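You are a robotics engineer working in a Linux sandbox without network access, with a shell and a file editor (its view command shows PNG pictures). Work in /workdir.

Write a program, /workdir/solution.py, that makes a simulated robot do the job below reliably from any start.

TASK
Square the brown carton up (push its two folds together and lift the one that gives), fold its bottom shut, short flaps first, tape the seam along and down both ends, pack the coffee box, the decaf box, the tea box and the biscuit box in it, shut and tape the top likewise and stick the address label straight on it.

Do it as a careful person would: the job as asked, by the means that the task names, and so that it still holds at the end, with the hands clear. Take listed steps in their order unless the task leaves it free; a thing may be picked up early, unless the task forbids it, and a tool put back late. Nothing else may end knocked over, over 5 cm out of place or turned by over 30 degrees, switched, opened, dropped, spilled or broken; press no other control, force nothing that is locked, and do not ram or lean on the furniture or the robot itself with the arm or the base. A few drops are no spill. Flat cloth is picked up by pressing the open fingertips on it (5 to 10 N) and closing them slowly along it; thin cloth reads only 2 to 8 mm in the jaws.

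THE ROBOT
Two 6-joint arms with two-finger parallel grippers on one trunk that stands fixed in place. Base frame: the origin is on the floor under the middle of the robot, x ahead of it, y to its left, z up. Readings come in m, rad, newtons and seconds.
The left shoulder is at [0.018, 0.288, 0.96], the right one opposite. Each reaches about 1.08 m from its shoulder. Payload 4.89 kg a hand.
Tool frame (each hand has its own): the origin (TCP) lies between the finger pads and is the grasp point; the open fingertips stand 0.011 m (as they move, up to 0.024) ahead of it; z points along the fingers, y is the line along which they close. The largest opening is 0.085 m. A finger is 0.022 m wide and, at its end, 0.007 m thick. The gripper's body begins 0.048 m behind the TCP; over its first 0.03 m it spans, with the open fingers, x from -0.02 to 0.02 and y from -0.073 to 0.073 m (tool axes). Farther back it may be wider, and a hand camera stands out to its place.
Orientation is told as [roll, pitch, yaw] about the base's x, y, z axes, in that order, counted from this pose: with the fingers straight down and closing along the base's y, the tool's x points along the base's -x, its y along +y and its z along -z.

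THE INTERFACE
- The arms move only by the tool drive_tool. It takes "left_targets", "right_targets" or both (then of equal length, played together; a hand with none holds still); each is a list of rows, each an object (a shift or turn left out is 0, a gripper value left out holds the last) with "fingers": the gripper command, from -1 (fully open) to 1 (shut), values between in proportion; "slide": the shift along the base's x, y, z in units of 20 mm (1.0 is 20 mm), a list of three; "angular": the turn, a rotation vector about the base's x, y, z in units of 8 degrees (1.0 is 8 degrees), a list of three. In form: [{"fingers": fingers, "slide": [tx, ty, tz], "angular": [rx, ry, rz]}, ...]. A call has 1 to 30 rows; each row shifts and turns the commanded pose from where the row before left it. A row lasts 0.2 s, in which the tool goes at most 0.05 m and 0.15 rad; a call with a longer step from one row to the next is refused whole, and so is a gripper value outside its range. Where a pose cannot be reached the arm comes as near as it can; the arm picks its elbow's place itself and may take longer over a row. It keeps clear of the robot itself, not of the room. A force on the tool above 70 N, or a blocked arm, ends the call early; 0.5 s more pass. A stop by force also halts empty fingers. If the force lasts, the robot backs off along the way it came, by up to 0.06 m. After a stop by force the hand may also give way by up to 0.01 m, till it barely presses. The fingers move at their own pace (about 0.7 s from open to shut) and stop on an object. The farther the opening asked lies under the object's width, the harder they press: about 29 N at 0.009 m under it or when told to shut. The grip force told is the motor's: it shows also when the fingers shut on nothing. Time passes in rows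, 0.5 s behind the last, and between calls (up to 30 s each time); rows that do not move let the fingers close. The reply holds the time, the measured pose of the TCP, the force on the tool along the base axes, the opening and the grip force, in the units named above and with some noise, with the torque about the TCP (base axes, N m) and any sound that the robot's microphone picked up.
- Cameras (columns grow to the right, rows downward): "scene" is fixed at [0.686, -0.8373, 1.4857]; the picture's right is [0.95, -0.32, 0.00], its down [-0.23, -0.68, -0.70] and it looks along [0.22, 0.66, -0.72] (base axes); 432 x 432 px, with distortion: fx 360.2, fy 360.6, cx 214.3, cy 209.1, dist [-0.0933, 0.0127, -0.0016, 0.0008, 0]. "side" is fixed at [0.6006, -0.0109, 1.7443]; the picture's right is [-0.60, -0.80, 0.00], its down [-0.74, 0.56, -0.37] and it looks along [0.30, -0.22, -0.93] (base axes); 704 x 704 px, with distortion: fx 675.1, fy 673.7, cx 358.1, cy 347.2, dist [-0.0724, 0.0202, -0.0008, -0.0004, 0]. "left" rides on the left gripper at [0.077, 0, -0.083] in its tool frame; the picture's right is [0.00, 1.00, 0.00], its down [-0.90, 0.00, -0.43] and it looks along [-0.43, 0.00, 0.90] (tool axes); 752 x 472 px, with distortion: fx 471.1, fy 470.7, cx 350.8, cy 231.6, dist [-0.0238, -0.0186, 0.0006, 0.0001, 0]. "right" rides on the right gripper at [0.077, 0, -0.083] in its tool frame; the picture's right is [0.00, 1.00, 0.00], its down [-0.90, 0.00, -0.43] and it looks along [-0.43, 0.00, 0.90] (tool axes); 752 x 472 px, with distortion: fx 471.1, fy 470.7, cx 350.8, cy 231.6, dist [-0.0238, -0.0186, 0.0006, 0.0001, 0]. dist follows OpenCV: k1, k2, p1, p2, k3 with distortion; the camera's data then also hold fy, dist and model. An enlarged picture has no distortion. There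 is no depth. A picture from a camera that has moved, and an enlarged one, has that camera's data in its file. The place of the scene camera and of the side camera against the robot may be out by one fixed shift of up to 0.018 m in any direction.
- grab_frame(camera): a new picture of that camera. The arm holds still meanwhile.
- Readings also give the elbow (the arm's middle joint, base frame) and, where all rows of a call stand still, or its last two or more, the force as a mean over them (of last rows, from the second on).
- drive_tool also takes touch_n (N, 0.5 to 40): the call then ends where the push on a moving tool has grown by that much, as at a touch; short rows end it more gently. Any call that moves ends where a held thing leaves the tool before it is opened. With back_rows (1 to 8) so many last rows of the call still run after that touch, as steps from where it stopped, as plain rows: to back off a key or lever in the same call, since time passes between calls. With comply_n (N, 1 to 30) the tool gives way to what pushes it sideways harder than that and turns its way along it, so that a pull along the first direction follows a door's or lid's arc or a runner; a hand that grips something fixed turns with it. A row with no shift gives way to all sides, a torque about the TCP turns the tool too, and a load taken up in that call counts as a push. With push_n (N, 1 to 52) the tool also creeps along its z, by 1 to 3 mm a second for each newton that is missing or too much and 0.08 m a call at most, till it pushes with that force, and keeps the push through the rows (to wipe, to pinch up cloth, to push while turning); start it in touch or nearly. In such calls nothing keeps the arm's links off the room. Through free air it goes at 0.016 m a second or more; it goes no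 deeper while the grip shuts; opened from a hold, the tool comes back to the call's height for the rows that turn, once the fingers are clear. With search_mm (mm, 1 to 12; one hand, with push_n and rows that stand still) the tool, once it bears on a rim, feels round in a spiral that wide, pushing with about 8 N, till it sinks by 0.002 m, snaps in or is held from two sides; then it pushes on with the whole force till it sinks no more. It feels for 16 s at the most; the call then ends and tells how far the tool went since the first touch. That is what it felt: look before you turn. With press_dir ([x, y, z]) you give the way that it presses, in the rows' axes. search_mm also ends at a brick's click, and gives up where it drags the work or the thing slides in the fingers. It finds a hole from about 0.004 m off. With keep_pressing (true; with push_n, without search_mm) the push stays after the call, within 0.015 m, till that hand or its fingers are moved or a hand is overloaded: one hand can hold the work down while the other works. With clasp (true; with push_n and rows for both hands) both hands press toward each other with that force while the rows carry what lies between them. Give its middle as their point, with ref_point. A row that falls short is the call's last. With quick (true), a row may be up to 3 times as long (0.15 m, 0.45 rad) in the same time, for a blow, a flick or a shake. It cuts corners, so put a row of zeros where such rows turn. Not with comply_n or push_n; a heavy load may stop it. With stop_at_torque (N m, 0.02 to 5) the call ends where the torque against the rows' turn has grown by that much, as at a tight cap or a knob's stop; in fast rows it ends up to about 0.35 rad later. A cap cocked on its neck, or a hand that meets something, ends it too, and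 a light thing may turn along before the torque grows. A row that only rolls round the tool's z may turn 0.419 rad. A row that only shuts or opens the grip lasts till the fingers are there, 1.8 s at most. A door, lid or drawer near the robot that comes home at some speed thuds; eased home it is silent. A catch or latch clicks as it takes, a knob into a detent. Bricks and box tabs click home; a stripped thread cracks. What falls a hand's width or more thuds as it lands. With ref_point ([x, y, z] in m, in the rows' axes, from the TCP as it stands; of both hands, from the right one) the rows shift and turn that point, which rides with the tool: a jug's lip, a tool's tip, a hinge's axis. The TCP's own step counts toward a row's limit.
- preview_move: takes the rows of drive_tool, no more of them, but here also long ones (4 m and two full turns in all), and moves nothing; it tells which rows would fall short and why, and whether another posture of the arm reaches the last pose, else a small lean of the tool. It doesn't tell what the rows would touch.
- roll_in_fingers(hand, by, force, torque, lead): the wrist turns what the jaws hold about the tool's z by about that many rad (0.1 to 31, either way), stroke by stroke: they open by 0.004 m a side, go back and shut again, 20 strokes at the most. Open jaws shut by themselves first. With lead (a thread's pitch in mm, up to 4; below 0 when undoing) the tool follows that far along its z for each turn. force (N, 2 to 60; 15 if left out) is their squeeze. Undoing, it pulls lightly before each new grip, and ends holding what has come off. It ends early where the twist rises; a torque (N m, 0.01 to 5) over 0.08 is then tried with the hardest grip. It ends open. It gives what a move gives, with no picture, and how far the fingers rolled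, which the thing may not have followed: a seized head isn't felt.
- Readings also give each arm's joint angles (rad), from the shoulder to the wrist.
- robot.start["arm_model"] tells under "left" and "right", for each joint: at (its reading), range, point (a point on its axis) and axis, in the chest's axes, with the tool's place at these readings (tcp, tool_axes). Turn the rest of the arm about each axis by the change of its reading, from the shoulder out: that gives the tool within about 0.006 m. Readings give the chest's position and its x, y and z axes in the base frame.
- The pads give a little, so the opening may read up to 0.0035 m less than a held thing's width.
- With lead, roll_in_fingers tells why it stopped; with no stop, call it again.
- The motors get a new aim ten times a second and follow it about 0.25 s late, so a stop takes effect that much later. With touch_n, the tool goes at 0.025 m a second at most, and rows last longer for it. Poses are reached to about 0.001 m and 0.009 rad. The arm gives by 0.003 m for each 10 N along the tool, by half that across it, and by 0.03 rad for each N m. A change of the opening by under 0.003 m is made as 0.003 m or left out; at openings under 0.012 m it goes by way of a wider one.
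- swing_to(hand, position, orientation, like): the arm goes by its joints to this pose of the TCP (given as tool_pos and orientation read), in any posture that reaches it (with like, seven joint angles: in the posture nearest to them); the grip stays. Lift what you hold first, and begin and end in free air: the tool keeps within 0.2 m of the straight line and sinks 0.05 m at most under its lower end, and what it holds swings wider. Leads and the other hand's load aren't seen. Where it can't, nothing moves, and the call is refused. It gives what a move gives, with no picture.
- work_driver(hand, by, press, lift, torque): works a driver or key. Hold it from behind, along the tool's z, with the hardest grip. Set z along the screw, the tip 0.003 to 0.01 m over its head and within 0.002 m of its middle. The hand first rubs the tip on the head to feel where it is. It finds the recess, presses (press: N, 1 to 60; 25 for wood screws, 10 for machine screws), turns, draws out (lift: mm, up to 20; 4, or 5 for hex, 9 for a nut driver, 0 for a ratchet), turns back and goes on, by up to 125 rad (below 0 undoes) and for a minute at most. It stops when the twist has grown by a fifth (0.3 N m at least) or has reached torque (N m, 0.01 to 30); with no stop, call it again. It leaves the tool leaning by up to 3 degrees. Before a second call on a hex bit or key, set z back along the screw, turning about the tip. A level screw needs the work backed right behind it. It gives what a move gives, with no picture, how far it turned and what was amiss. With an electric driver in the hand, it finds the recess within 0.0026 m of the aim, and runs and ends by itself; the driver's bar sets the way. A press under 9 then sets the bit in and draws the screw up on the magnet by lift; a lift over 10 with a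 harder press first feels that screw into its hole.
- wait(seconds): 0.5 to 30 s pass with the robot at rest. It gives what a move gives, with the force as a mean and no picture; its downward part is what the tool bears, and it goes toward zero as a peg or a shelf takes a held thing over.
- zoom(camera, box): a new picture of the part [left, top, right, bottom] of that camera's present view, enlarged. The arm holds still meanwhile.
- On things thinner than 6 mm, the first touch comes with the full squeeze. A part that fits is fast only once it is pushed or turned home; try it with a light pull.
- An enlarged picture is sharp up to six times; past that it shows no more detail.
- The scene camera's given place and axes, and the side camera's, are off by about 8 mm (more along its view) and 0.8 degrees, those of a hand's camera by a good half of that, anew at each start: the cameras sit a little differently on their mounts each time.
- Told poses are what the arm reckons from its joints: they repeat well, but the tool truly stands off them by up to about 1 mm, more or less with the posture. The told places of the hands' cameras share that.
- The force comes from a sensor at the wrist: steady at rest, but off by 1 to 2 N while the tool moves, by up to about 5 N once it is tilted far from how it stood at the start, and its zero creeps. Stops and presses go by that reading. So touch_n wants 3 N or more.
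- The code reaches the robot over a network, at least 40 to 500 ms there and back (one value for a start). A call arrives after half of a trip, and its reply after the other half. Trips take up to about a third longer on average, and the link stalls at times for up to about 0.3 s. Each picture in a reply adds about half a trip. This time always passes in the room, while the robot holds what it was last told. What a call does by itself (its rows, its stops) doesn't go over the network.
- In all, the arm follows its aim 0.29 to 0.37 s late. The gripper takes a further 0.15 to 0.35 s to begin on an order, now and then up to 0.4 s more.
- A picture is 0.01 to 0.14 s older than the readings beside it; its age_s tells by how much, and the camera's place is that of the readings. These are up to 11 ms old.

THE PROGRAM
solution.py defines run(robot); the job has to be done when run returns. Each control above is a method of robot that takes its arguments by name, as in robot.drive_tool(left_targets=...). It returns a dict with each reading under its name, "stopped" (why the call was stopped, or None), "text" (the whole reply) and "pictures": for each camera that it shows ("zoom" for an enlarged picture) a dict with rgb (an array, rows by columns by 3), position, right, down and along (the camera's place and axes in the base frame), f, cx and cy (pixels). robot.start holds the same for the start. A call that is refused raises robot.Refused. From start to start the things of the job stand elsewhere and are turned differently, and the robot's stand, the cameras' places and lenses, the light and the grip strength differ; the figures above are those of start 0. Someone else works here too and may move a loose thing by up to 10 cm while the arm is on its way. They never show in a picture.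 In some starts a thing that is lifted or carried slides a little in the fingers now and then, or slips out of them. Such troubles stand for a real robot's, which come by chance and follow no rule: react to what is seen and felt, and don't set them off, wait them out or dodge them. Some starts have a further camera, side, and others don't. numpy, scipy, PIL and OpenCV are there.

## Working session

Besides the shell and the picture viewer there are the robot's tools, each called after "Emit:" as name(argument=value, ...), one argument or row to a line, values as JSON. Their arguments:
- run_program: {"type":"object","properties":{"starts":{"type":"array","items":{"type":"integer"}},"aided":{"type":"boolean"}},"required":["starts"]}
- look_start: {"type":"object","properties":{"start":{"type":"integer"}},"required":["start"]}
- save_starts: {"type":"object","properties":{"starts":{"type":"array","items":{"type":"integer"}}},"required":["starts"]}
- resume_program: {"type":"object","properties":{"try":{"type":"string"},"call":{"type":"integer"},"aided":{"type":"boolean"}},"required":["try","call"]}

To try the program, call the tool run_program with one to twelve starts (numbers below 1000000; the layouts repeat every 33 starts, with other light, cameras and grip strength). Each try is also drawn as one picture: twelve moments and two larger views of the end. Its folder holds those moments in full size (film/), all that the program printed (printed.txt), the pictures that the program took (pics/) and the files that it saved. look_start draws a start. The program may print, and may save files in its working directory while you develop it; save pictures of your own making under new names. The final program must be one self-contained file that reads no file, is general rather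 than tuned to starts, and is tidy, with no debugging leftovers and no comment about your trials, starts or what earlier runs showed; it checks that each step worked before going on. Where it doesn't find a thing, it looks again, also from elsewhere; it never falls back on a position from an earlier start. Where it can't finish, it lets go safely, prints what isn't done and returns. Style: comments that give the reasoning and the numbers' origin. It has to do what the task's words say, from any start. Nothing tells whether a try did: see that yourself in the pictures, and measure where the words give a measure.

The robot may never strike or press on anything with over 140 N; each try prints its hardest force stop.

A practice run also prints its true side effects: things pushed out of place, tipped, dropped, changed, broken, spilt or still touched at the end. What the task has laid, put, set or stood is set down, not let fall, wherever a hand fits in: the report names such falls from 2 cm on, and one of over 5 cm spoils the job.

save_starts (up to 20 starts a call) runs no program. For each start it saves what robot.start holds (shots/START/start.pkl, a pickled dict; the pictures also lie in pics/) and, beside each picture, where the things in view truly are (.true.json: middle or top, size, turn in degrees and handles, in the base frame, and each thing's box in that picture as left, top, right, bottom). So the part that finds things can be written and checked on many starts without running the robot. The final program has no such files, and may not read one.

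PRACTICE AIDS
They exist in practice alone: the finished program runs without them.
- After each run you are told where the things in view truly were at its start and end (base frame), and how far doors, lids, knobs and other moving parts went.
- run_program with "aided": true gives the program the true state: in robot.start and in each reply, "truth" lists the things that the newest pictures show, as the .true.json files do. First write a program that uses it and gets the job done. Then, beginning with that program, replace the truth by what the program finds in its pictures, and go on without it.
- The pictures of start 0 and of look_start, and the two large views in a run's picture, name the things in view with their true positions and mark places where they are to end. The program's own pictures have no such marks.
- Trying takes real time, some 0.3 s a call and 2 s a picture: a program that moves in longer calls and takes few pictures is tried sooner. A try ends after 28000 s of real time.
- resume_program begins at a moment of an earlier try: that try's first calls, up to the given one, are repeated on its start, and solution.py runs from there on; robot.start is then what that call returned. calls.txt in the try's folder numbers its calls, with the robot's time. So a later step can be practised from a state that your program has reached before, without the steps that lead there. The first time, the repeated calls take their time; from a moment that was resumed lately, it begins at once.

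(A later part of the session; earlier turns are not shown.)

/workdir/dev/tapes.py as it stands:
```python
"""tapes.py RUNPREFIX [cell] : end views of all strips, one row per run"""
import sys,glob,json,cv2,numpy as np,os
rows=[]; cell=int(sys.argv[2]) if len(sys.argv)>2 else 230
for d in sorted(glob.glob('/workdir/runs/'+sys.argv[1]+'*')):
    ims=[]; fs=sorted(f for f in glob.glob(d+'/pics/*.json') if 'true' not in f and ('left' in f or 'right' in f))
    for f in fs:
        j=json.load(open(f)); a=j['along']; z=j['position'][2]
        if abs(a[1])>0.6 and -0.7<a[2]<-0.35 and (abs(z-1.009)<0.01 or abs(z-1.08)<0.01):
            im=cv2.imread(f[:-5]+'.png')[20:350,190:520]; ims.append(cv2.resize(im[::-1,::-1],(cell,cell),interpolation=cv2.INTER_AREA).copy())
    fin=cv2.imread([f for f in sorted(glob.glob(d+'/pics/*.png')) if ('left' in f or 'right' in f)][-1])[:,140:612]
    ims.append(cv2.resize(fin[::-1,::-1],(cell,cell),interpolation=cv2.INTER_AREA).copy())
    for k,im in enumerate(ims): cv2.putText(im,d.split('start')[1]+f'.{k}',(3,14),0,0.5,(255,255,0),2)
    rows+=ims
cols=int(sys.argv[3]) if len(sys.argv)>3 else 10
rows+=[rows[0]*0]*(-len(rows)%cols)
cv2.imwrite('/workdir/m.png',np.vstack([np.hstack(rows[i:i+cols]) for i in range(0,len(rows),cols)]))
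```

View /workdir/m.png

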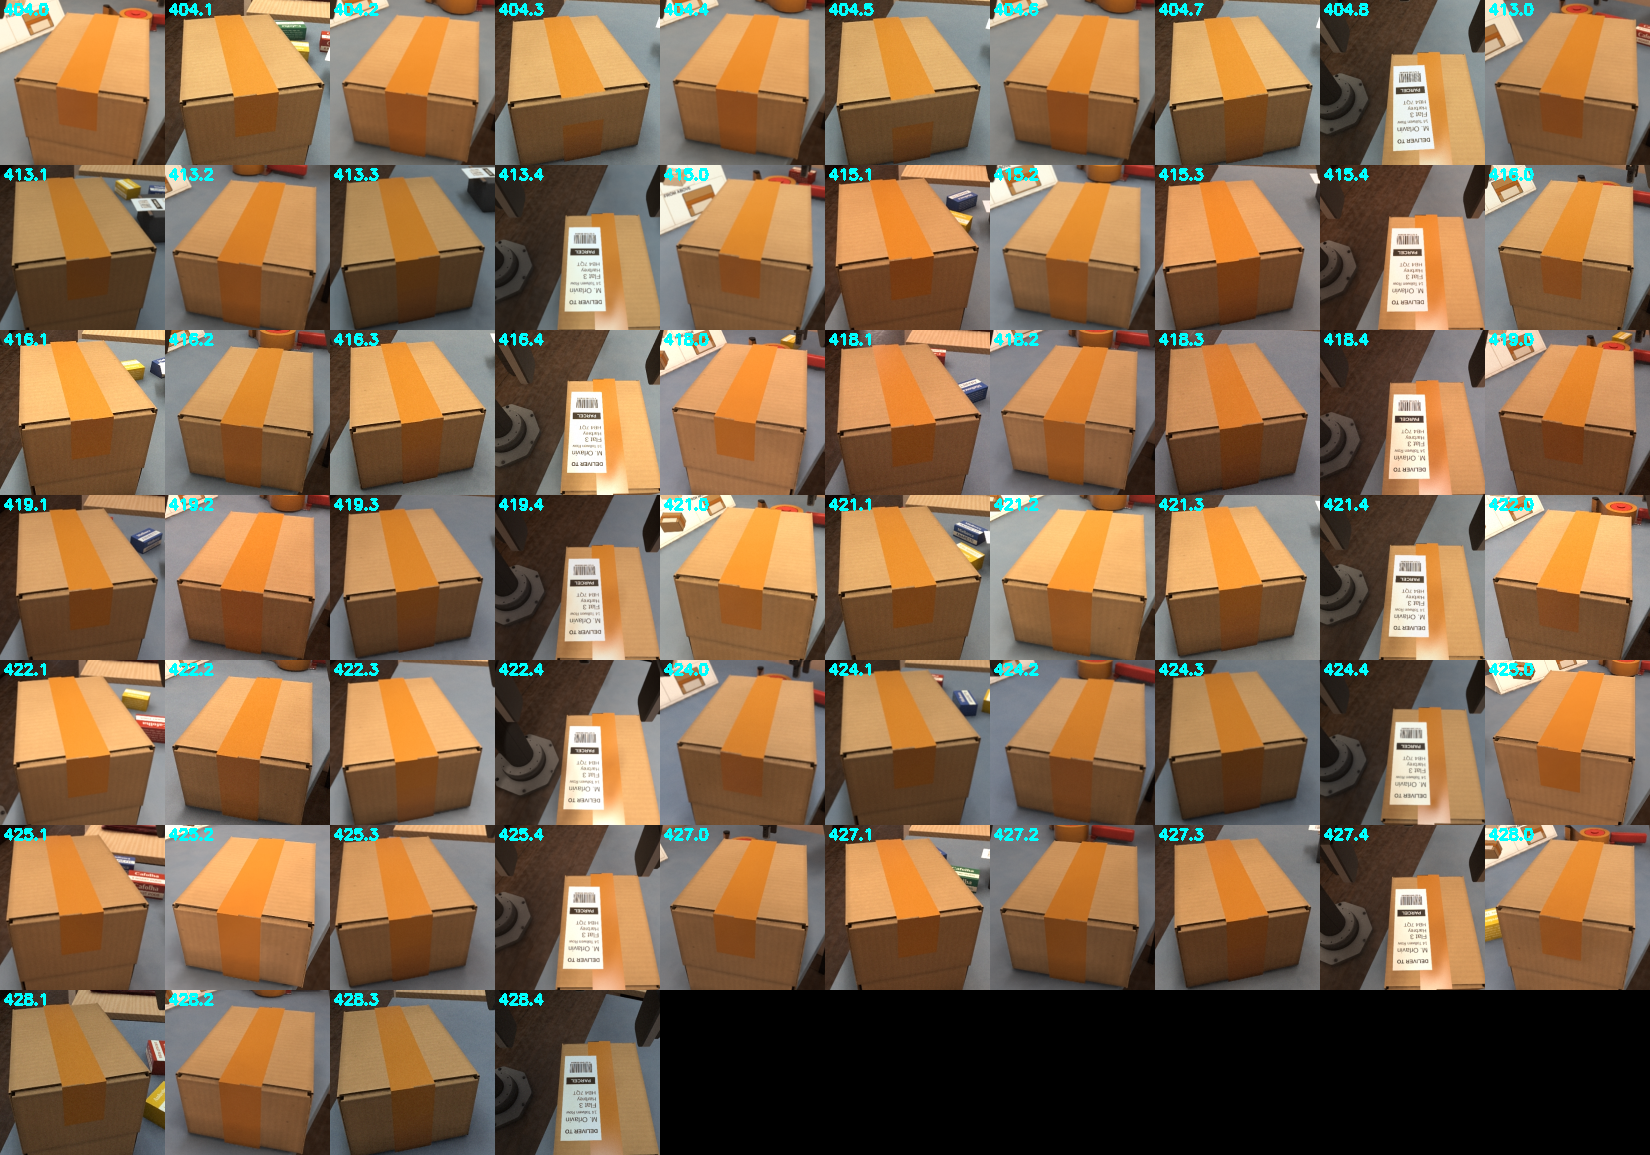

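View /workdir/runs/062_start424/film.png

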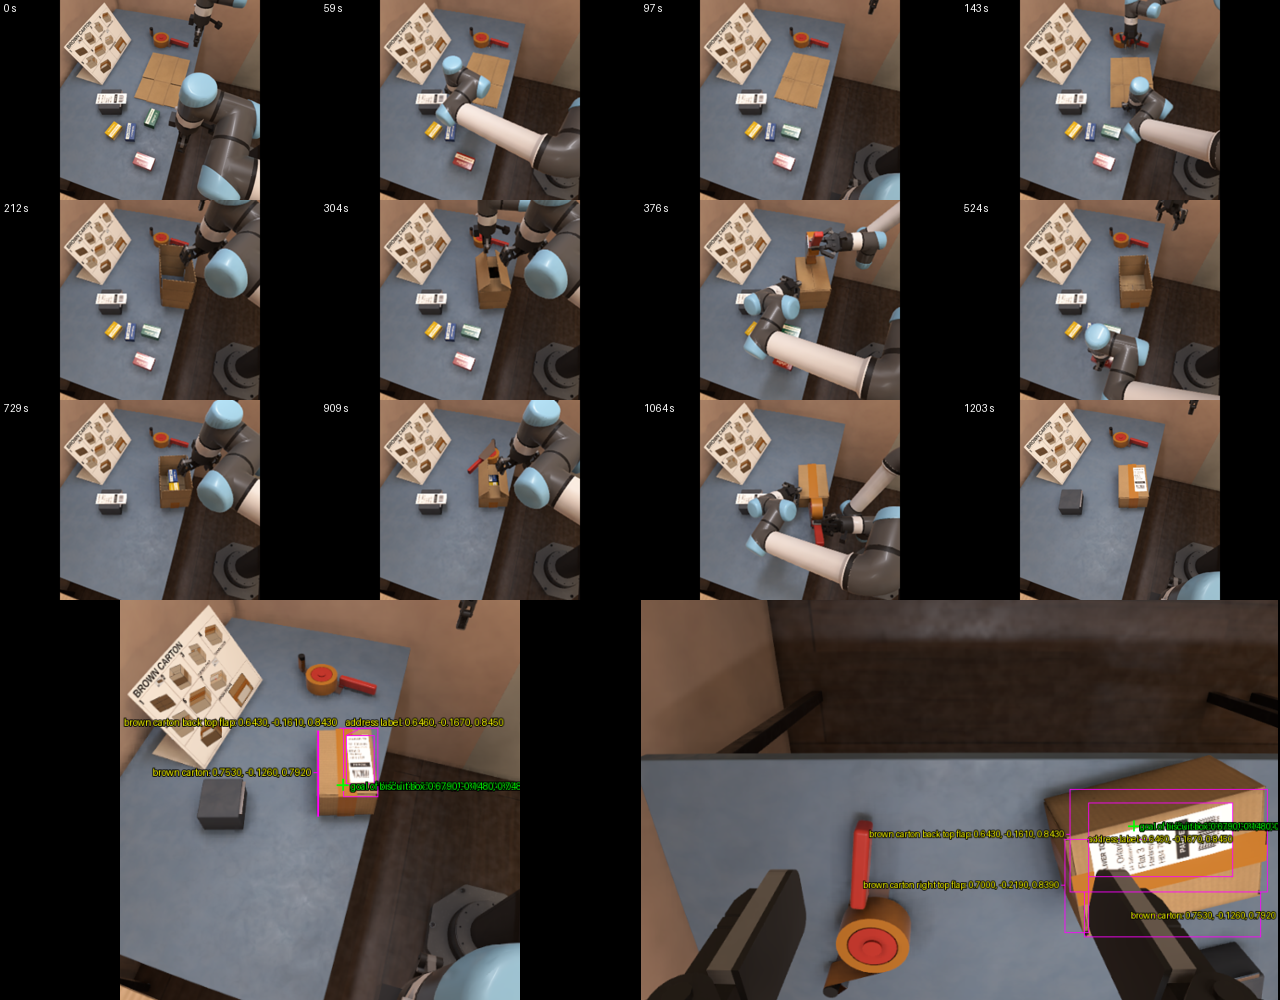

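View /workdir/runs/062_start404/film.png

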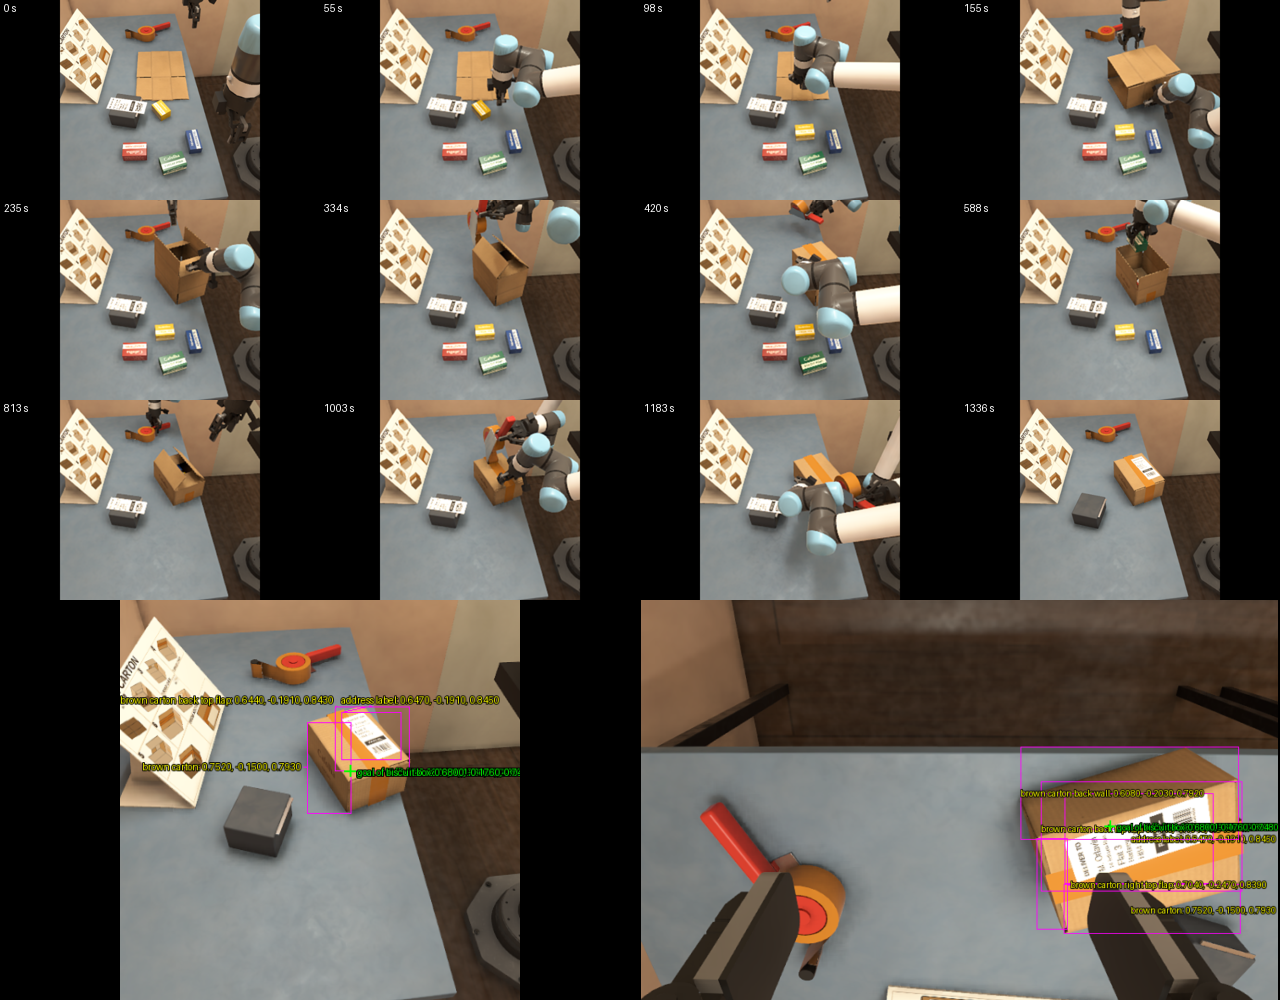

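```bash
cd /workdir && grep -n "def " src/d_job.py | sed -n 38,75p; awk '/def gun_way/,/# -+ the label/' src/d_job.py
```

```text
411:    def work_zone(self):
417:    def seat(self):
421:    def lies_well(self, box):
430:    def put_in(self):
445:    def pack(self):
465:    def choose_spot(self):
476:    def bring_flat(self):
510:    def open_up(self):
521:        def fingers(hand, y, z, tilt):
524:        def backstop(y, tilt):  # the fingers' outer corners stay on the bench as they tilt
527:        def swung(angle, radius):
567:    def square(self):
586:    def clasp(self, goal, turn=0):
595:        def hands(share, gap, lift):
601:        def drive(*poses, **how):
616:    def tip_over(self, before, after):
624:    def settle(self):
635:    def fold_short_flaps(self, most):
639:        def on_flap(hand, angle, radius=0.058, tilt=None, gap=0.0):
654:        def astride(y, height):  # beyond the seam, where the near flap does not reach
668:    def fold_long_flap(self, hand, side, y, axes):
675:        def on_edge(angle, radius, lift=0.0):
690:    def fold(self, most):
711:    def hold_seam(self):
725:    def gun_way(self, place, grasp):
744:    def grip_gun(self, pose, balls, way_home):
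755:    def take_gun(self):
768:    def topple_gun(self, lie):
776:        def room(side):
788:    def end_grasps(self):
795:    def slide_gun_home(self):
809:    def lift_gun_home(self, upturned):
832:    def put_gun_back(self):
840:    def restore_gun(self):
849:    def see_gun(self):
860:    def lay_tape(self):
871:        def roller(y, z, facing, trail, force=0.0, off=0.0):
881:        def drive(*poses, step=0.008, settle=False):
    def gun_way(self, place, grasp):
        """Poses that roll the gripped gun up on the edge of its nose, lift it and swing it to the right.

        Lifted level, it would turn in a weak grip under its own weight, which lies 70 mm ahead of
        the fingers. Rolled by 55 degrees it bears mostly on one jaw. So it goes level only for want of room.
        The way ends low and near the bench's edge: what falls from there stays within reach.
        """
        around, shares = self.obstacles("gun"), np.linspace(0, 1, 12)
        handle = rod((-0.055 - grasp.p @ X) * grasp.R[0], (0, 0, 0), 0.017)
        for yaw, lift in itertools.product((0, -15, -30, -45), (0.1, 0.15)):
            turns = [rot(Z, yaw * share) @ rot(X, 55 * share) for share in shares]
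            way = [place.pose(Pose(GUN_NOSE + turn @ (grasp.p - GUN_NOSE), turn @ grasp.R, 0.0)) for turn in turns]
            nearer, swing = self.bench.place.at(0.08)[0] - way[-1].p[0], wrap(place.yaw + yaw + 60)
            way += [Pose(way[-1].p + vec(nearer * share ** 2, 0, lift * share),
                         rot(Z, place.yaw + yaw - swing * share) @ rot(X, 55 + 15 * share) @ grasp.R, 0.0) for share in shares[1:]]
            if all(is_free(RIGHT, pose, around, 0.005, handle) for pose in way[5:]):
                return way
        return [moved(place.pose(grasp._replace(w=0.0)), Z * 0.1 * share) for share in shares]

    def grip_gun(self, pose, balls, way_home):
        """Go down on the handle and shut the jaws. Tells whether they hold it."""
        arms, before = self.arms, moved(pose, -pose.R[:, 2] * 0.06)
        self.travel(RIGHT, before)
        if not arms.go(RIGHT, pose, step=0.005, touch=8) and arms.take(RIGHT, HANDLE_WIDTH, 0.0, balls):
            self.carried, self.gun, self.way_home = Carried("gun", RIGHT), None, way_home
            return True
        arms.grip(RIGHT, pose.w)
        arms.go(RIGHT, before, step=0.015)
        return False

    def take_gun(self):
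        """Grip the handle from above, with the hand leant back no more than its reach demands."""
        for _ in range(6):
            upturned, place = self.find_gun(), self.gun
            grasp = next((grasp for grasp in (Pose(GUN_GRIP, rot(Y, -pitch) @ DOWN, 0.05) for pitch in (0, 5, 10, 15))
                          if all(is_free(RIGHT, moved(each.pose(grasp), Z * up), self.obstacles("gun", "sheet"))
                                 for each in (place, self.gun_home) for up in (0, 0.06))), None)
            if upturned or grasp is None:
                self.lift_gun_home(upturned)
            elif self.grip_gun(place.pose(grasp), gun_balls(grasp), self.gun_way(self.gun_home, grasp)[::-1]):
                return self.arms.follow({RIGHT: self.gun_way(place, grasp)})
        raise Trouble("the tape gun could not be picked up")

    def topple_gun(self, lie):
        """Push over a gun that stands on edge; onto its plate, if there is room on that side.

        Its roll is 48 mm wide and its weight lies about 55 mm up, so it tips at 24 degrees: after 35 mm
        of a push 85 mm up. From that high, the bench's friction keeps it from sliding instead.
        """
        place, hub, plate = self.gun, gun_parts(lie)[1].mean(axis=0), np.sign(GUN_LIES[lie][0])

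        def room(side):
            landing = Block(place, (0.05, side * 0.08 - 0.05, 0), (0.23, side * 0.08 + 0.05, 0)).foot()
            on_bench = (self.bench.place.local(place.at(0.08, side * 0.08)) - self.bench.low)[:2].min() - 0.03
            return min(0, on_bench, *(block.gap(landing) / 4 for block in self.obstacles("gun", "bench", "sheet")))

        side = max((plate, -plate), key=room)
        tips = [place.at(hub[0], side * y, z) for y, z in ((-0.045, 0.17), (-0.045, 0.085), (0.022, 0.085), (0, 0.17))]
        axes = leaning_to_reach(RIGHT, tips, rot(Z, wrap(place.yaw, 180)) @ DOWN, 0.0)
        self.travel(RIGHT, tip_at(tips[0], axes, 0.0), room=0.1)
        self.arms.follow({RIGHT: [tip_at(tip, axes, 0.0) for tip in tips[1:3]]}, step=0.005, touch=10)
        self.arms.go(RIGHT, tip_at(tips[3], axes, 0.0), step=0.015)

    def end_grasps(self):
        """Poses in the gun's axes that take its handle's end where it lies now, the most upright first."""
        around = self.obstacles("gun", "sheet") + gun_blocks(self.gun)[1:]  # where it lies flat, the sheet does not stand
        grasps = [Pose(GUN_END, rot(X, tilt) @ rot(Y, pitch) @ rot(Z, spin) @ DOWN, 0.06)
                  for tilt in (0, 12, -12, 24, -24) for pitch in (0, -15, 15, -30, 30, -45, 45) for spin in (0, 180)]
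        return [grasp for grasp in grasps if is_free(RIGHT, self.gun.pose(grasp), around)]

    def slide_gun_home(self):
        """Draw the gun home along the bench, where it cannot fall again. Tells whether there was a free way."""
        around = self.obstacles("gun", "sheet")
        ways = [[self.gun.toward(self.gun_home, share, share ** late) for share in np.linspace(0, 1, 13)] for late in (1, 3, 0.4)]
        ways = [way for way in ways if all(block.gap(part.foot()) > 0 for place in way[2:-1]
                                           for part in gun_blocks(place) for block in around[1:])]
        for grasp, way in itertools.product(self.end_grasps(), ways):
            poses = [place.pose(grasp._replace(w=0.0)) for place in way]
            if all(is_free(RIGHT, pose, around) for pose in poses):
                if self.grip_gun(self.gun.pose(grasp), rod((0, 0, 0), (0, 0, 0), 0.015), poses):
                    self.put_gun_back()
                return True
        return False

    def lift_gun_home(self, upturned):
        """Lay a gun that lies upside down, or hemmed in, on its plate at home.

        Taken by the end of its handle, it swings down between the pads as it is lifted. It is
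        then set on its nose, leaning to the side that is to lie below, and lowered about that.
        """
        around, length = self.obstacles("gun", "sheet"), GUN_NOSE[0] + ROLLER_RADIUS - GUN_END[0]
        steps = [(0, length + 0.03, 0), (0.7 * length, length + 0.02, 65)] + [
            (length * (1 - cos(angle)), length * sin(angle), min(65, 30 + angle)) for angle in span(72, 0, 6)]
        for grasp, turn in itertools.product(self.end_grasps(), (0, 15, -15)):
            axes = rot(Z, 0 if (grasp.R[1, 1] < 0) == upturned else 180) @ DOWN
            way = [self.gun_home.shifted(turn=turn).pose(Pose(GUN_END + vec(x, 0, z), rot(Y, -ahead) @ axes, 0.0)) for x, z, ahead in steps]
            if all(is_free(RIGHT, pose, around) for pose in way):
                break
        else:
            raise Trouble("the tape gun is out of reach")
        pose = self.gun.pose(grasp)
        if self.grip_gun(pose, rod((0, 0, 0.06), (0, 0, length - 0.06), 0.07), way):
            back = unit((SHOULDER[RIGHT] - pose.p) * (1, 1, 0))
            lifted = [moved(self.arms.aim[RIGHT], Z * (length + 0.03) + back * drawn) for drawn in span(0, 0.4, 0.02)]
            self.arms.go(RIGHT, next((each for each in lifted if in_reach(RIGHT, each)), lifted[-1]), step=0.015)
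            self.put_gun_back()

    def put_gun_back(self):
        self.travel(RIGHT, self.way_home[0], step=0.03)
        self.arms.follow({RIGHT: [moved(pose, Z * 0.01) for pose in self.way_home[1:]]}, step=0.025)
        # A drooping nose lands first; the bench turns the gun level again in the fingers with under 6 N.
        self.set_down(self.way_home[-1], 0.05, force=9)
        self.gun = self.gun_home
        self.arms.shift(RIGHT, Z * 0.07, step=0.02)

    def restore_gun(self):
        """Find the gun where it has fallen, which is somewhat ahead of the fingers, and bring it home."""
        x, y, _ = self.arms.lost_at
        self.gun, self.carried = Place((x + 0.05, y, self.eyes.height), 0), None
        for _ in range(4):
            self.find_gun()
            if self.gun.near(self.gun_home, 0.04, 20) or not self.slide_gun_home():
                return

    def see_gun(self):
        """How the gun sits in the fingers: while it hangs level, its weight can turn it in them."""
        grip = Place(self.arms.aim[RIGHT].p, self.carton.yaw)
        self.arms.pressing[RIGHT] = self.arms.aim[RIGHT]
        for across in (0, -0.04):
            picture = self.look(LEFT, grip.at(across, 0.28, 0.1), grip.origin, grip.yaw - 90)
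            grasp = self.eyes.gun_grasp(picture, self.arms.pose(RIGHT))
            if grasp and np.linalg.norm(rotvec(grasp.R @ DOWN)) < math.radians(20):
                return grasp
        raise Trouble("the tape gun does not sit well in the fingers")

    def lay_tape(self):
        """One strip up the right end, along the seam and down the left end.

        The tape sticks from about 4 N on, while 0.9 N m about the grip prises the jaws open. So the
        gun points at each face as squarely as the wrist allows, though always with its roller
        trailing: a leading roller catches on the carton's edge.
        """
        arms, top, end = self.arms, self.shape.middle + HALF_SHUT, HALF_LONG + CARD
        felt = np.zeros(3)  # how far the faces lie from where they seemed, in the carton's axes
        soft = 0.0009       # what the wrist gives, at the roller, for each newton across the gun

        def roller(y, z, facing, trail, force=0.0, off=0.0):
            """The pose that presses the roller on a point whose surface faces that far from up."""
            normal = vec(0, sin(facing), cos(facing))
            nose, side = vec(0, -sin(trail), -cos(trail)), vec(0, -cos(trail), sin(trail))
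            gun = np.c_[nose, side, np.cross(nose, side)]
            lever = gun @ (GUN_ROLLER - grasp.p)
            across = normal - unit(lever) * (normal @ unit(lever))
            centre = vec(0, y, top + z) + felt + normal * (ROLLER_RADIUS + off)
            return self.carton.pose(Pose(centre - lever - force * (GIVE * normal + soft * across), gun @ grasp.R, 0.0))

        def drive(*poses, step=0.008, settle=False):
            """Gives the force at the end."""
            arms.follow({RIGHT: list(poses)}, step=step, turn=5, settle=settle)
            return arms.force(RIGHT)

        def press(y, z, facing, trail, force, give):
            inward = -vec(0, sin(facing), cos(facing))
            felt[:] += inward * arms.bear(RIGHT, roller(y, z, facing, trail, force), self.carton.axes @ inward, force, zero, give)

        grasp = Pose(GUN_GRIP, DOWN)
        self.travel(RIGHT, roller(-end, -0.05, -90, 13, off=0.05), step=0.03, turn=5)
        grasp = self.see_gun()
        self.hold_seam()
        arms.heard.clear()
        zero = drive(roller(-end, -0.05, -90, 13, off=0.015), step=0.015, settle=True)
        press(-end, -0.05, -90, 13, 5.8, GIVE + soft)
        # The corner is a step: the short flap's crease lies 7.5 mm under the long flaps' top.
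        drive(roller(-end, -0.014, -90, 13, 5.8), roller(-end, -0.0075, -85, 14, 4), roller(-end, -0.0075, -70, 16, 3),
              *(roller(-HALF_LONG, 0, *turn) for turn in ((-60, 18, 2), (-40, 22, 2), (-20, 26, 3), (0, 28, 5))), step=0.02)
        press(-0.104, 0, 0, 28, 8, 0.0005)
        drive(roller(-0.06, 0, 0, 28, 8))
        if "rip" not in arms.heard:
            raise Trouble("no tape comes off the roll")

        steep = next((trail for trail in (70, 68) if in_reach(RIGHT, roller(end, -0.055, 90, trail, 6), 0)), 66)

        def corner():  # the roller goes wide round the second one, so that it is sure to be off the top
            return [roller(HALF_LONG, 0, 0, 34, 6), roller(HALF_LONG, 0, 25, 46, 3), roller(HALF_LONG, 0, 55, 58, off=0.003),
                    roller(end, -0.004, 80, 66, off=0.006), roller(end, -0.014, 90, steep, off=0.006)]

        # The tape now holds the flaps. The left hand leaves the seam for the far left corner,
        # where it leans so that its arm leaves the most room for the right one.
        passing = np.vstack([balls for pose in corner()
                             for balls in (arm_balls(RIGHT, pose) + (0, 0, 0, ARM_MARGIN), placed(gun_balls(grasp), pose.p, pose.R))])
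        holds = [self.carton.pose(tip_at(vec(0.066, y, top + 0.007), lean(toward, 60, -158), 0.0))
                 for y in (0.07, 0.088) for toward in np.arange(45, 66, 2.5)]
        hold = max(holds, key=lambda pose: (in_reach(LEFT, moved(pose, Z * 0.04), 0.006),
                                            min(0.03, ball_gap(arm_balls(LEFT, pose), passing))))
        arms.pressing[RIGHT] = arms.aim[RIGHT]
        arms.shift(LEFT, Z * 0.04, step=0.012)
        self.travel(LEFT, moved(hold, Z * 0.04))
        arms.bear(LEFT, moved(hold, -Z * 0.009), -Z, 22, arms.force(LEFT))

        for y in (-0.06, 0.02, 0.1):
            drive(roller(y, 0, 0, 28, 8))
            press(y, 0, 0, 28, 8, 0.0005)
        zero = drive(*corner(), settle=True)
        press(end, -0.014, 90, steep, 6, 0.0007)
        drive(roller(end, -0.055, 90, steep, 6), step=0.005)
        # As the gun is drawn away, the tape parts at the last point pressed.
        drive(roller(end, -0.055, 90, 66, off=0.015), roller(end, -0.05, 90, 30, off=0.045),
              roller(end, 0.06, 90, 22, off=0.06), roller(0, 0.06, 0, 20), step=0.015)
        arms.shift(LEFT, Z * 0.04, step=0.015)

    def taped(self):
        top = self.shape.middle + HALF_SHUT
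        pictures = [self.look(hand, self.carton.at(-0.05, SIDE[hand] * 0.3, top + 0.16), self.carton.at(0, SIDE[hand] * 0.08, top + 0.02),
                              self.carton.yaw - SIDE[hand] * 78) for hand in HANDS]
        found = self.eyes.carton(pictures, self.bench.place.origin, self.carton, [Shape(self.shape.kind, 90, 90, 90, 90)])
        return bool(found) and self.eyes.taped(pictures, found[0], top)

    def seal(self, most):
        """Fold the upper flaps and tape them. A strip that has a gap is covered with a whole one."""
        kind = self.shape.kind
        while not (self.strips[kind] and self.taped()):
            self.fold(most)
            if self.strips[kind] == 3:
                if self.shape.near < 90:
                    raise Trouble("the tape does not hold the flaps")
                return print("The tape holds the flaps, but is not seen to run from end to end.")
            self.take_gun()
            self.lay_tape()
            self.strips[kind] += 1
            self.put_gun_back()

    # ------------------------------------------------------------ the label
```

```bash
cd /workdir && python3 dev/build.py dev && echo built
```

```text
built
```

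Emit:
run_program(
  starts=[404],
  aided=true,
)

```text
start 404: the program ran to its end; ended at 1317 s after 475 calls; force stops 0; side effects: none; picture: runs/063_start404/film.png
truly, at the start (base frame, m): brown carton middle [0.756, -0.195, 0.742], turned -94.0 degrees; coffee box middle [0.895, 0.176, 0.761], turned -3.0 degrees; brown carton inside top [0.712, -0.192, 0.818], turned -94.0 degrees; decaf box middle [0.759, 0.237, 0.761], turned -168.0 degrees; tea box middle [0.777, -0.013, 0.76], turned 119.0 degrees; biscuit box middle [0.665, 0.154, 0.759], turned -88.0 degrees; address label middle [0.921, -0.01, 0.815], turned -105.0 degrees; brown carton back bottom flap middle [0.658, -0.339, 0.751], turned to 0.0 degrees (shut 90.0, open 0.0); brown carton back wall middle [0.747, -0.344, 0.751], turned to 178.0 degrees (shut 90.0, open 0.0); brown carton front bottom flap middle [0.668, -0.189, 0.742], turned to 0.0 degrees (shut 90.0, open 0.0); brown carton left bottom flap middle [0.674, -0.154, 0.748], turned to 0.0 degrees (shut 90.0, open 0.0); brown carton back top flap middle [0.835, -0.35, 0.751], turned to 0.0 degrees (shut 90.0, open 0.0); brown carton left wall middle [0.759, -0.16, 0.748], turned to 2.0 degrees (shut 90.0, open 0.0); brown carton front top flap middle [0.845, -0.2, 0.742], turned to 0.0 degrees (shut 90.0, open 0.0); brown carton left top flap middle [0.843, -0.165, 0.748], turned to 0.0 degrees (shut 90.0, open 0.0); red tape gun middle [0.779, -0.645, 0.769], turned 24.0 degrees
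truly, at the end (base frame, m): brown carton middle [0.752, -0.149, 0.793], turned -72.0 degrees; coffee box middle [0.662, -0.126, 0.768], turned 109.0 degrees; brown carton inside top [0.679, -0.173, 0.748], turned -72.0 degrees; decaf box middle [0.694, -0.221, 0.768], turned 109.0 degrees; tea box middle [0.662, -0.128, 0.809], turned -71.0 degrees; biscuit box middle [0.694, -0.221, 0.808], turned 108.0 degrees; address label middle [0.646, -0.19, 0.845], turned -160.0 degrees; brown carton back top flap middle [0.643, -0.188, 0.843], turned to 90.1 degrees (shut 90.0, open 0.0); brown carton right top flap middle [0.702, -0.245, 0.839], turned to 89.8 degrees (shut 90.0, open 0.0); brown carton back wall middle [0.607, -0.2, 0.792], turned to 91.0 degrees (shut 90.0, open 0.0); brown carton right wall middle [0.715, -0.281, 0.792], turned to 89.0 degrees (shut 90.0, open 0.0)
truly, parts that move: brown carton back bottom flap turns from 90 (shut) to 0 (open) degrees: 0 at the start, -0.6 to 90.3 on the way, 89.9 at the end; brown carton back wall turns from 90 (shut) to 0 (open) degrees: 178 at the start, 68.6 to 178 on the way, 91 at the end; brown carton front bottom flap turns from 90 (shut) to 0 (open) degrees: 0 at the start, 0 to 90.3 on the way, 89.9 at the end; brown carton left bottom flap turns from 90 (shut) to 0 (open) degrees: 0 at the start, 0 to 124.7 on the way, 89.7 at the end; brown carton back top flap turns from 90 (shut) to 0 (open) degrees: 0 at the start, 0 to 90.3 on the way, 90.1 at the end; brown carton left wall turns from 90 (shut) to 0 (open) degrees: 2 at the start, 2 to 111.4 on the way, 89 at the end; brown carton front top flap turns from 90 (shut) to 0 (open) degrees: 0 at the start, -1 to 90.3 on the way, 90.1 at the end; brown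 carton left top flap turns from 90 (shut) to 0 (open) degrees: 0 at the start, 0 to 90 on the way, 89.8 at the end
All steps are done.
```

```bash
cd /workdir && cp final_v8.py solution.py; grep -nE "taped|gun_grasp|=== step|  label" runs/063_start404/log.txt | cut -c1-260; python3 dev/tapes.py 063 200 9
```

```text
1:=== step 0 find the things at call 0 cpu 1 real 0
30:=== step 1 square the carton at call 19 cpu 11 real 51
92:=== step 2 shut and tape the bottom at call 73 cpu 16 real 202
139:   gun_grasp True (array([ 1.875, -1.   ,  2.   ]), 0.8124502897262573)
176:[152] PIC left taped>look:1031
178:[154] PIC right taped>look:1031
180:   taped False [ 0.23  0.22  0.23  0.22  0.23  0.22  0.23  0.23  0.22  0.23  0.22 -0.    0.   -0.  ]
198:   gun_grasp True (array([-2.  , -2.25, 10.5 ]), 0.807445764541626)
235:[205] PIC left taped>look:1031
237:[207] PIC right taped>look:1031
239:   taped False [0.23 0.23 0.23 0.23 0.23 0.22 0.23 0.22 0.22 0.22 0.22 0.   0.   0.01]
257:   gun_grasp True (array([ 0.875, -1.375,  6.25 ]), 0.8120746612548828)
299:[263] PIC left taped>look:1031
301:[265] PIC right taped>look:1031
303:   taped True [0.22 0.22 0.23 0.23 0.23 0.22 0.22 0.23 0.22 0.22 0.22 0.18 0.19 0.19]
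304:=== step 3 lay it on its side at call 265 cpu 26 real 941
321:=== step 4 stand it upright at call 279 cpu 27 real 987
338:=== step 5 pack the boxes at call 293 cpu 27 real 1035
424:=== step 6 shut and tape the top at call 353 cpu 45 real 1234
472:   gun_grasp True (array([ 3.125, -1.125,  2.   ]), 0.8105130791664124)
514:[438] PIC left taped>look:1031
516:[440] PIC right taped>look:1031
518:   taped True [0.24 0.23 0.23 0.24 0.24 0.24 0.23 0.23 0.23 0.23 0.23 0.19 0.18 0.19]
519:=== step 7 stick the label on at call 440 cpu 50 real 1614
536:   label ('[-3 -0 0]', -2.5) 0.75 true ('[-2 -10 138]', -1.8)
554:   label ('[0 -0 0]', 1.8) 0.85 true ('[1 -1 105]', 1.2)
```

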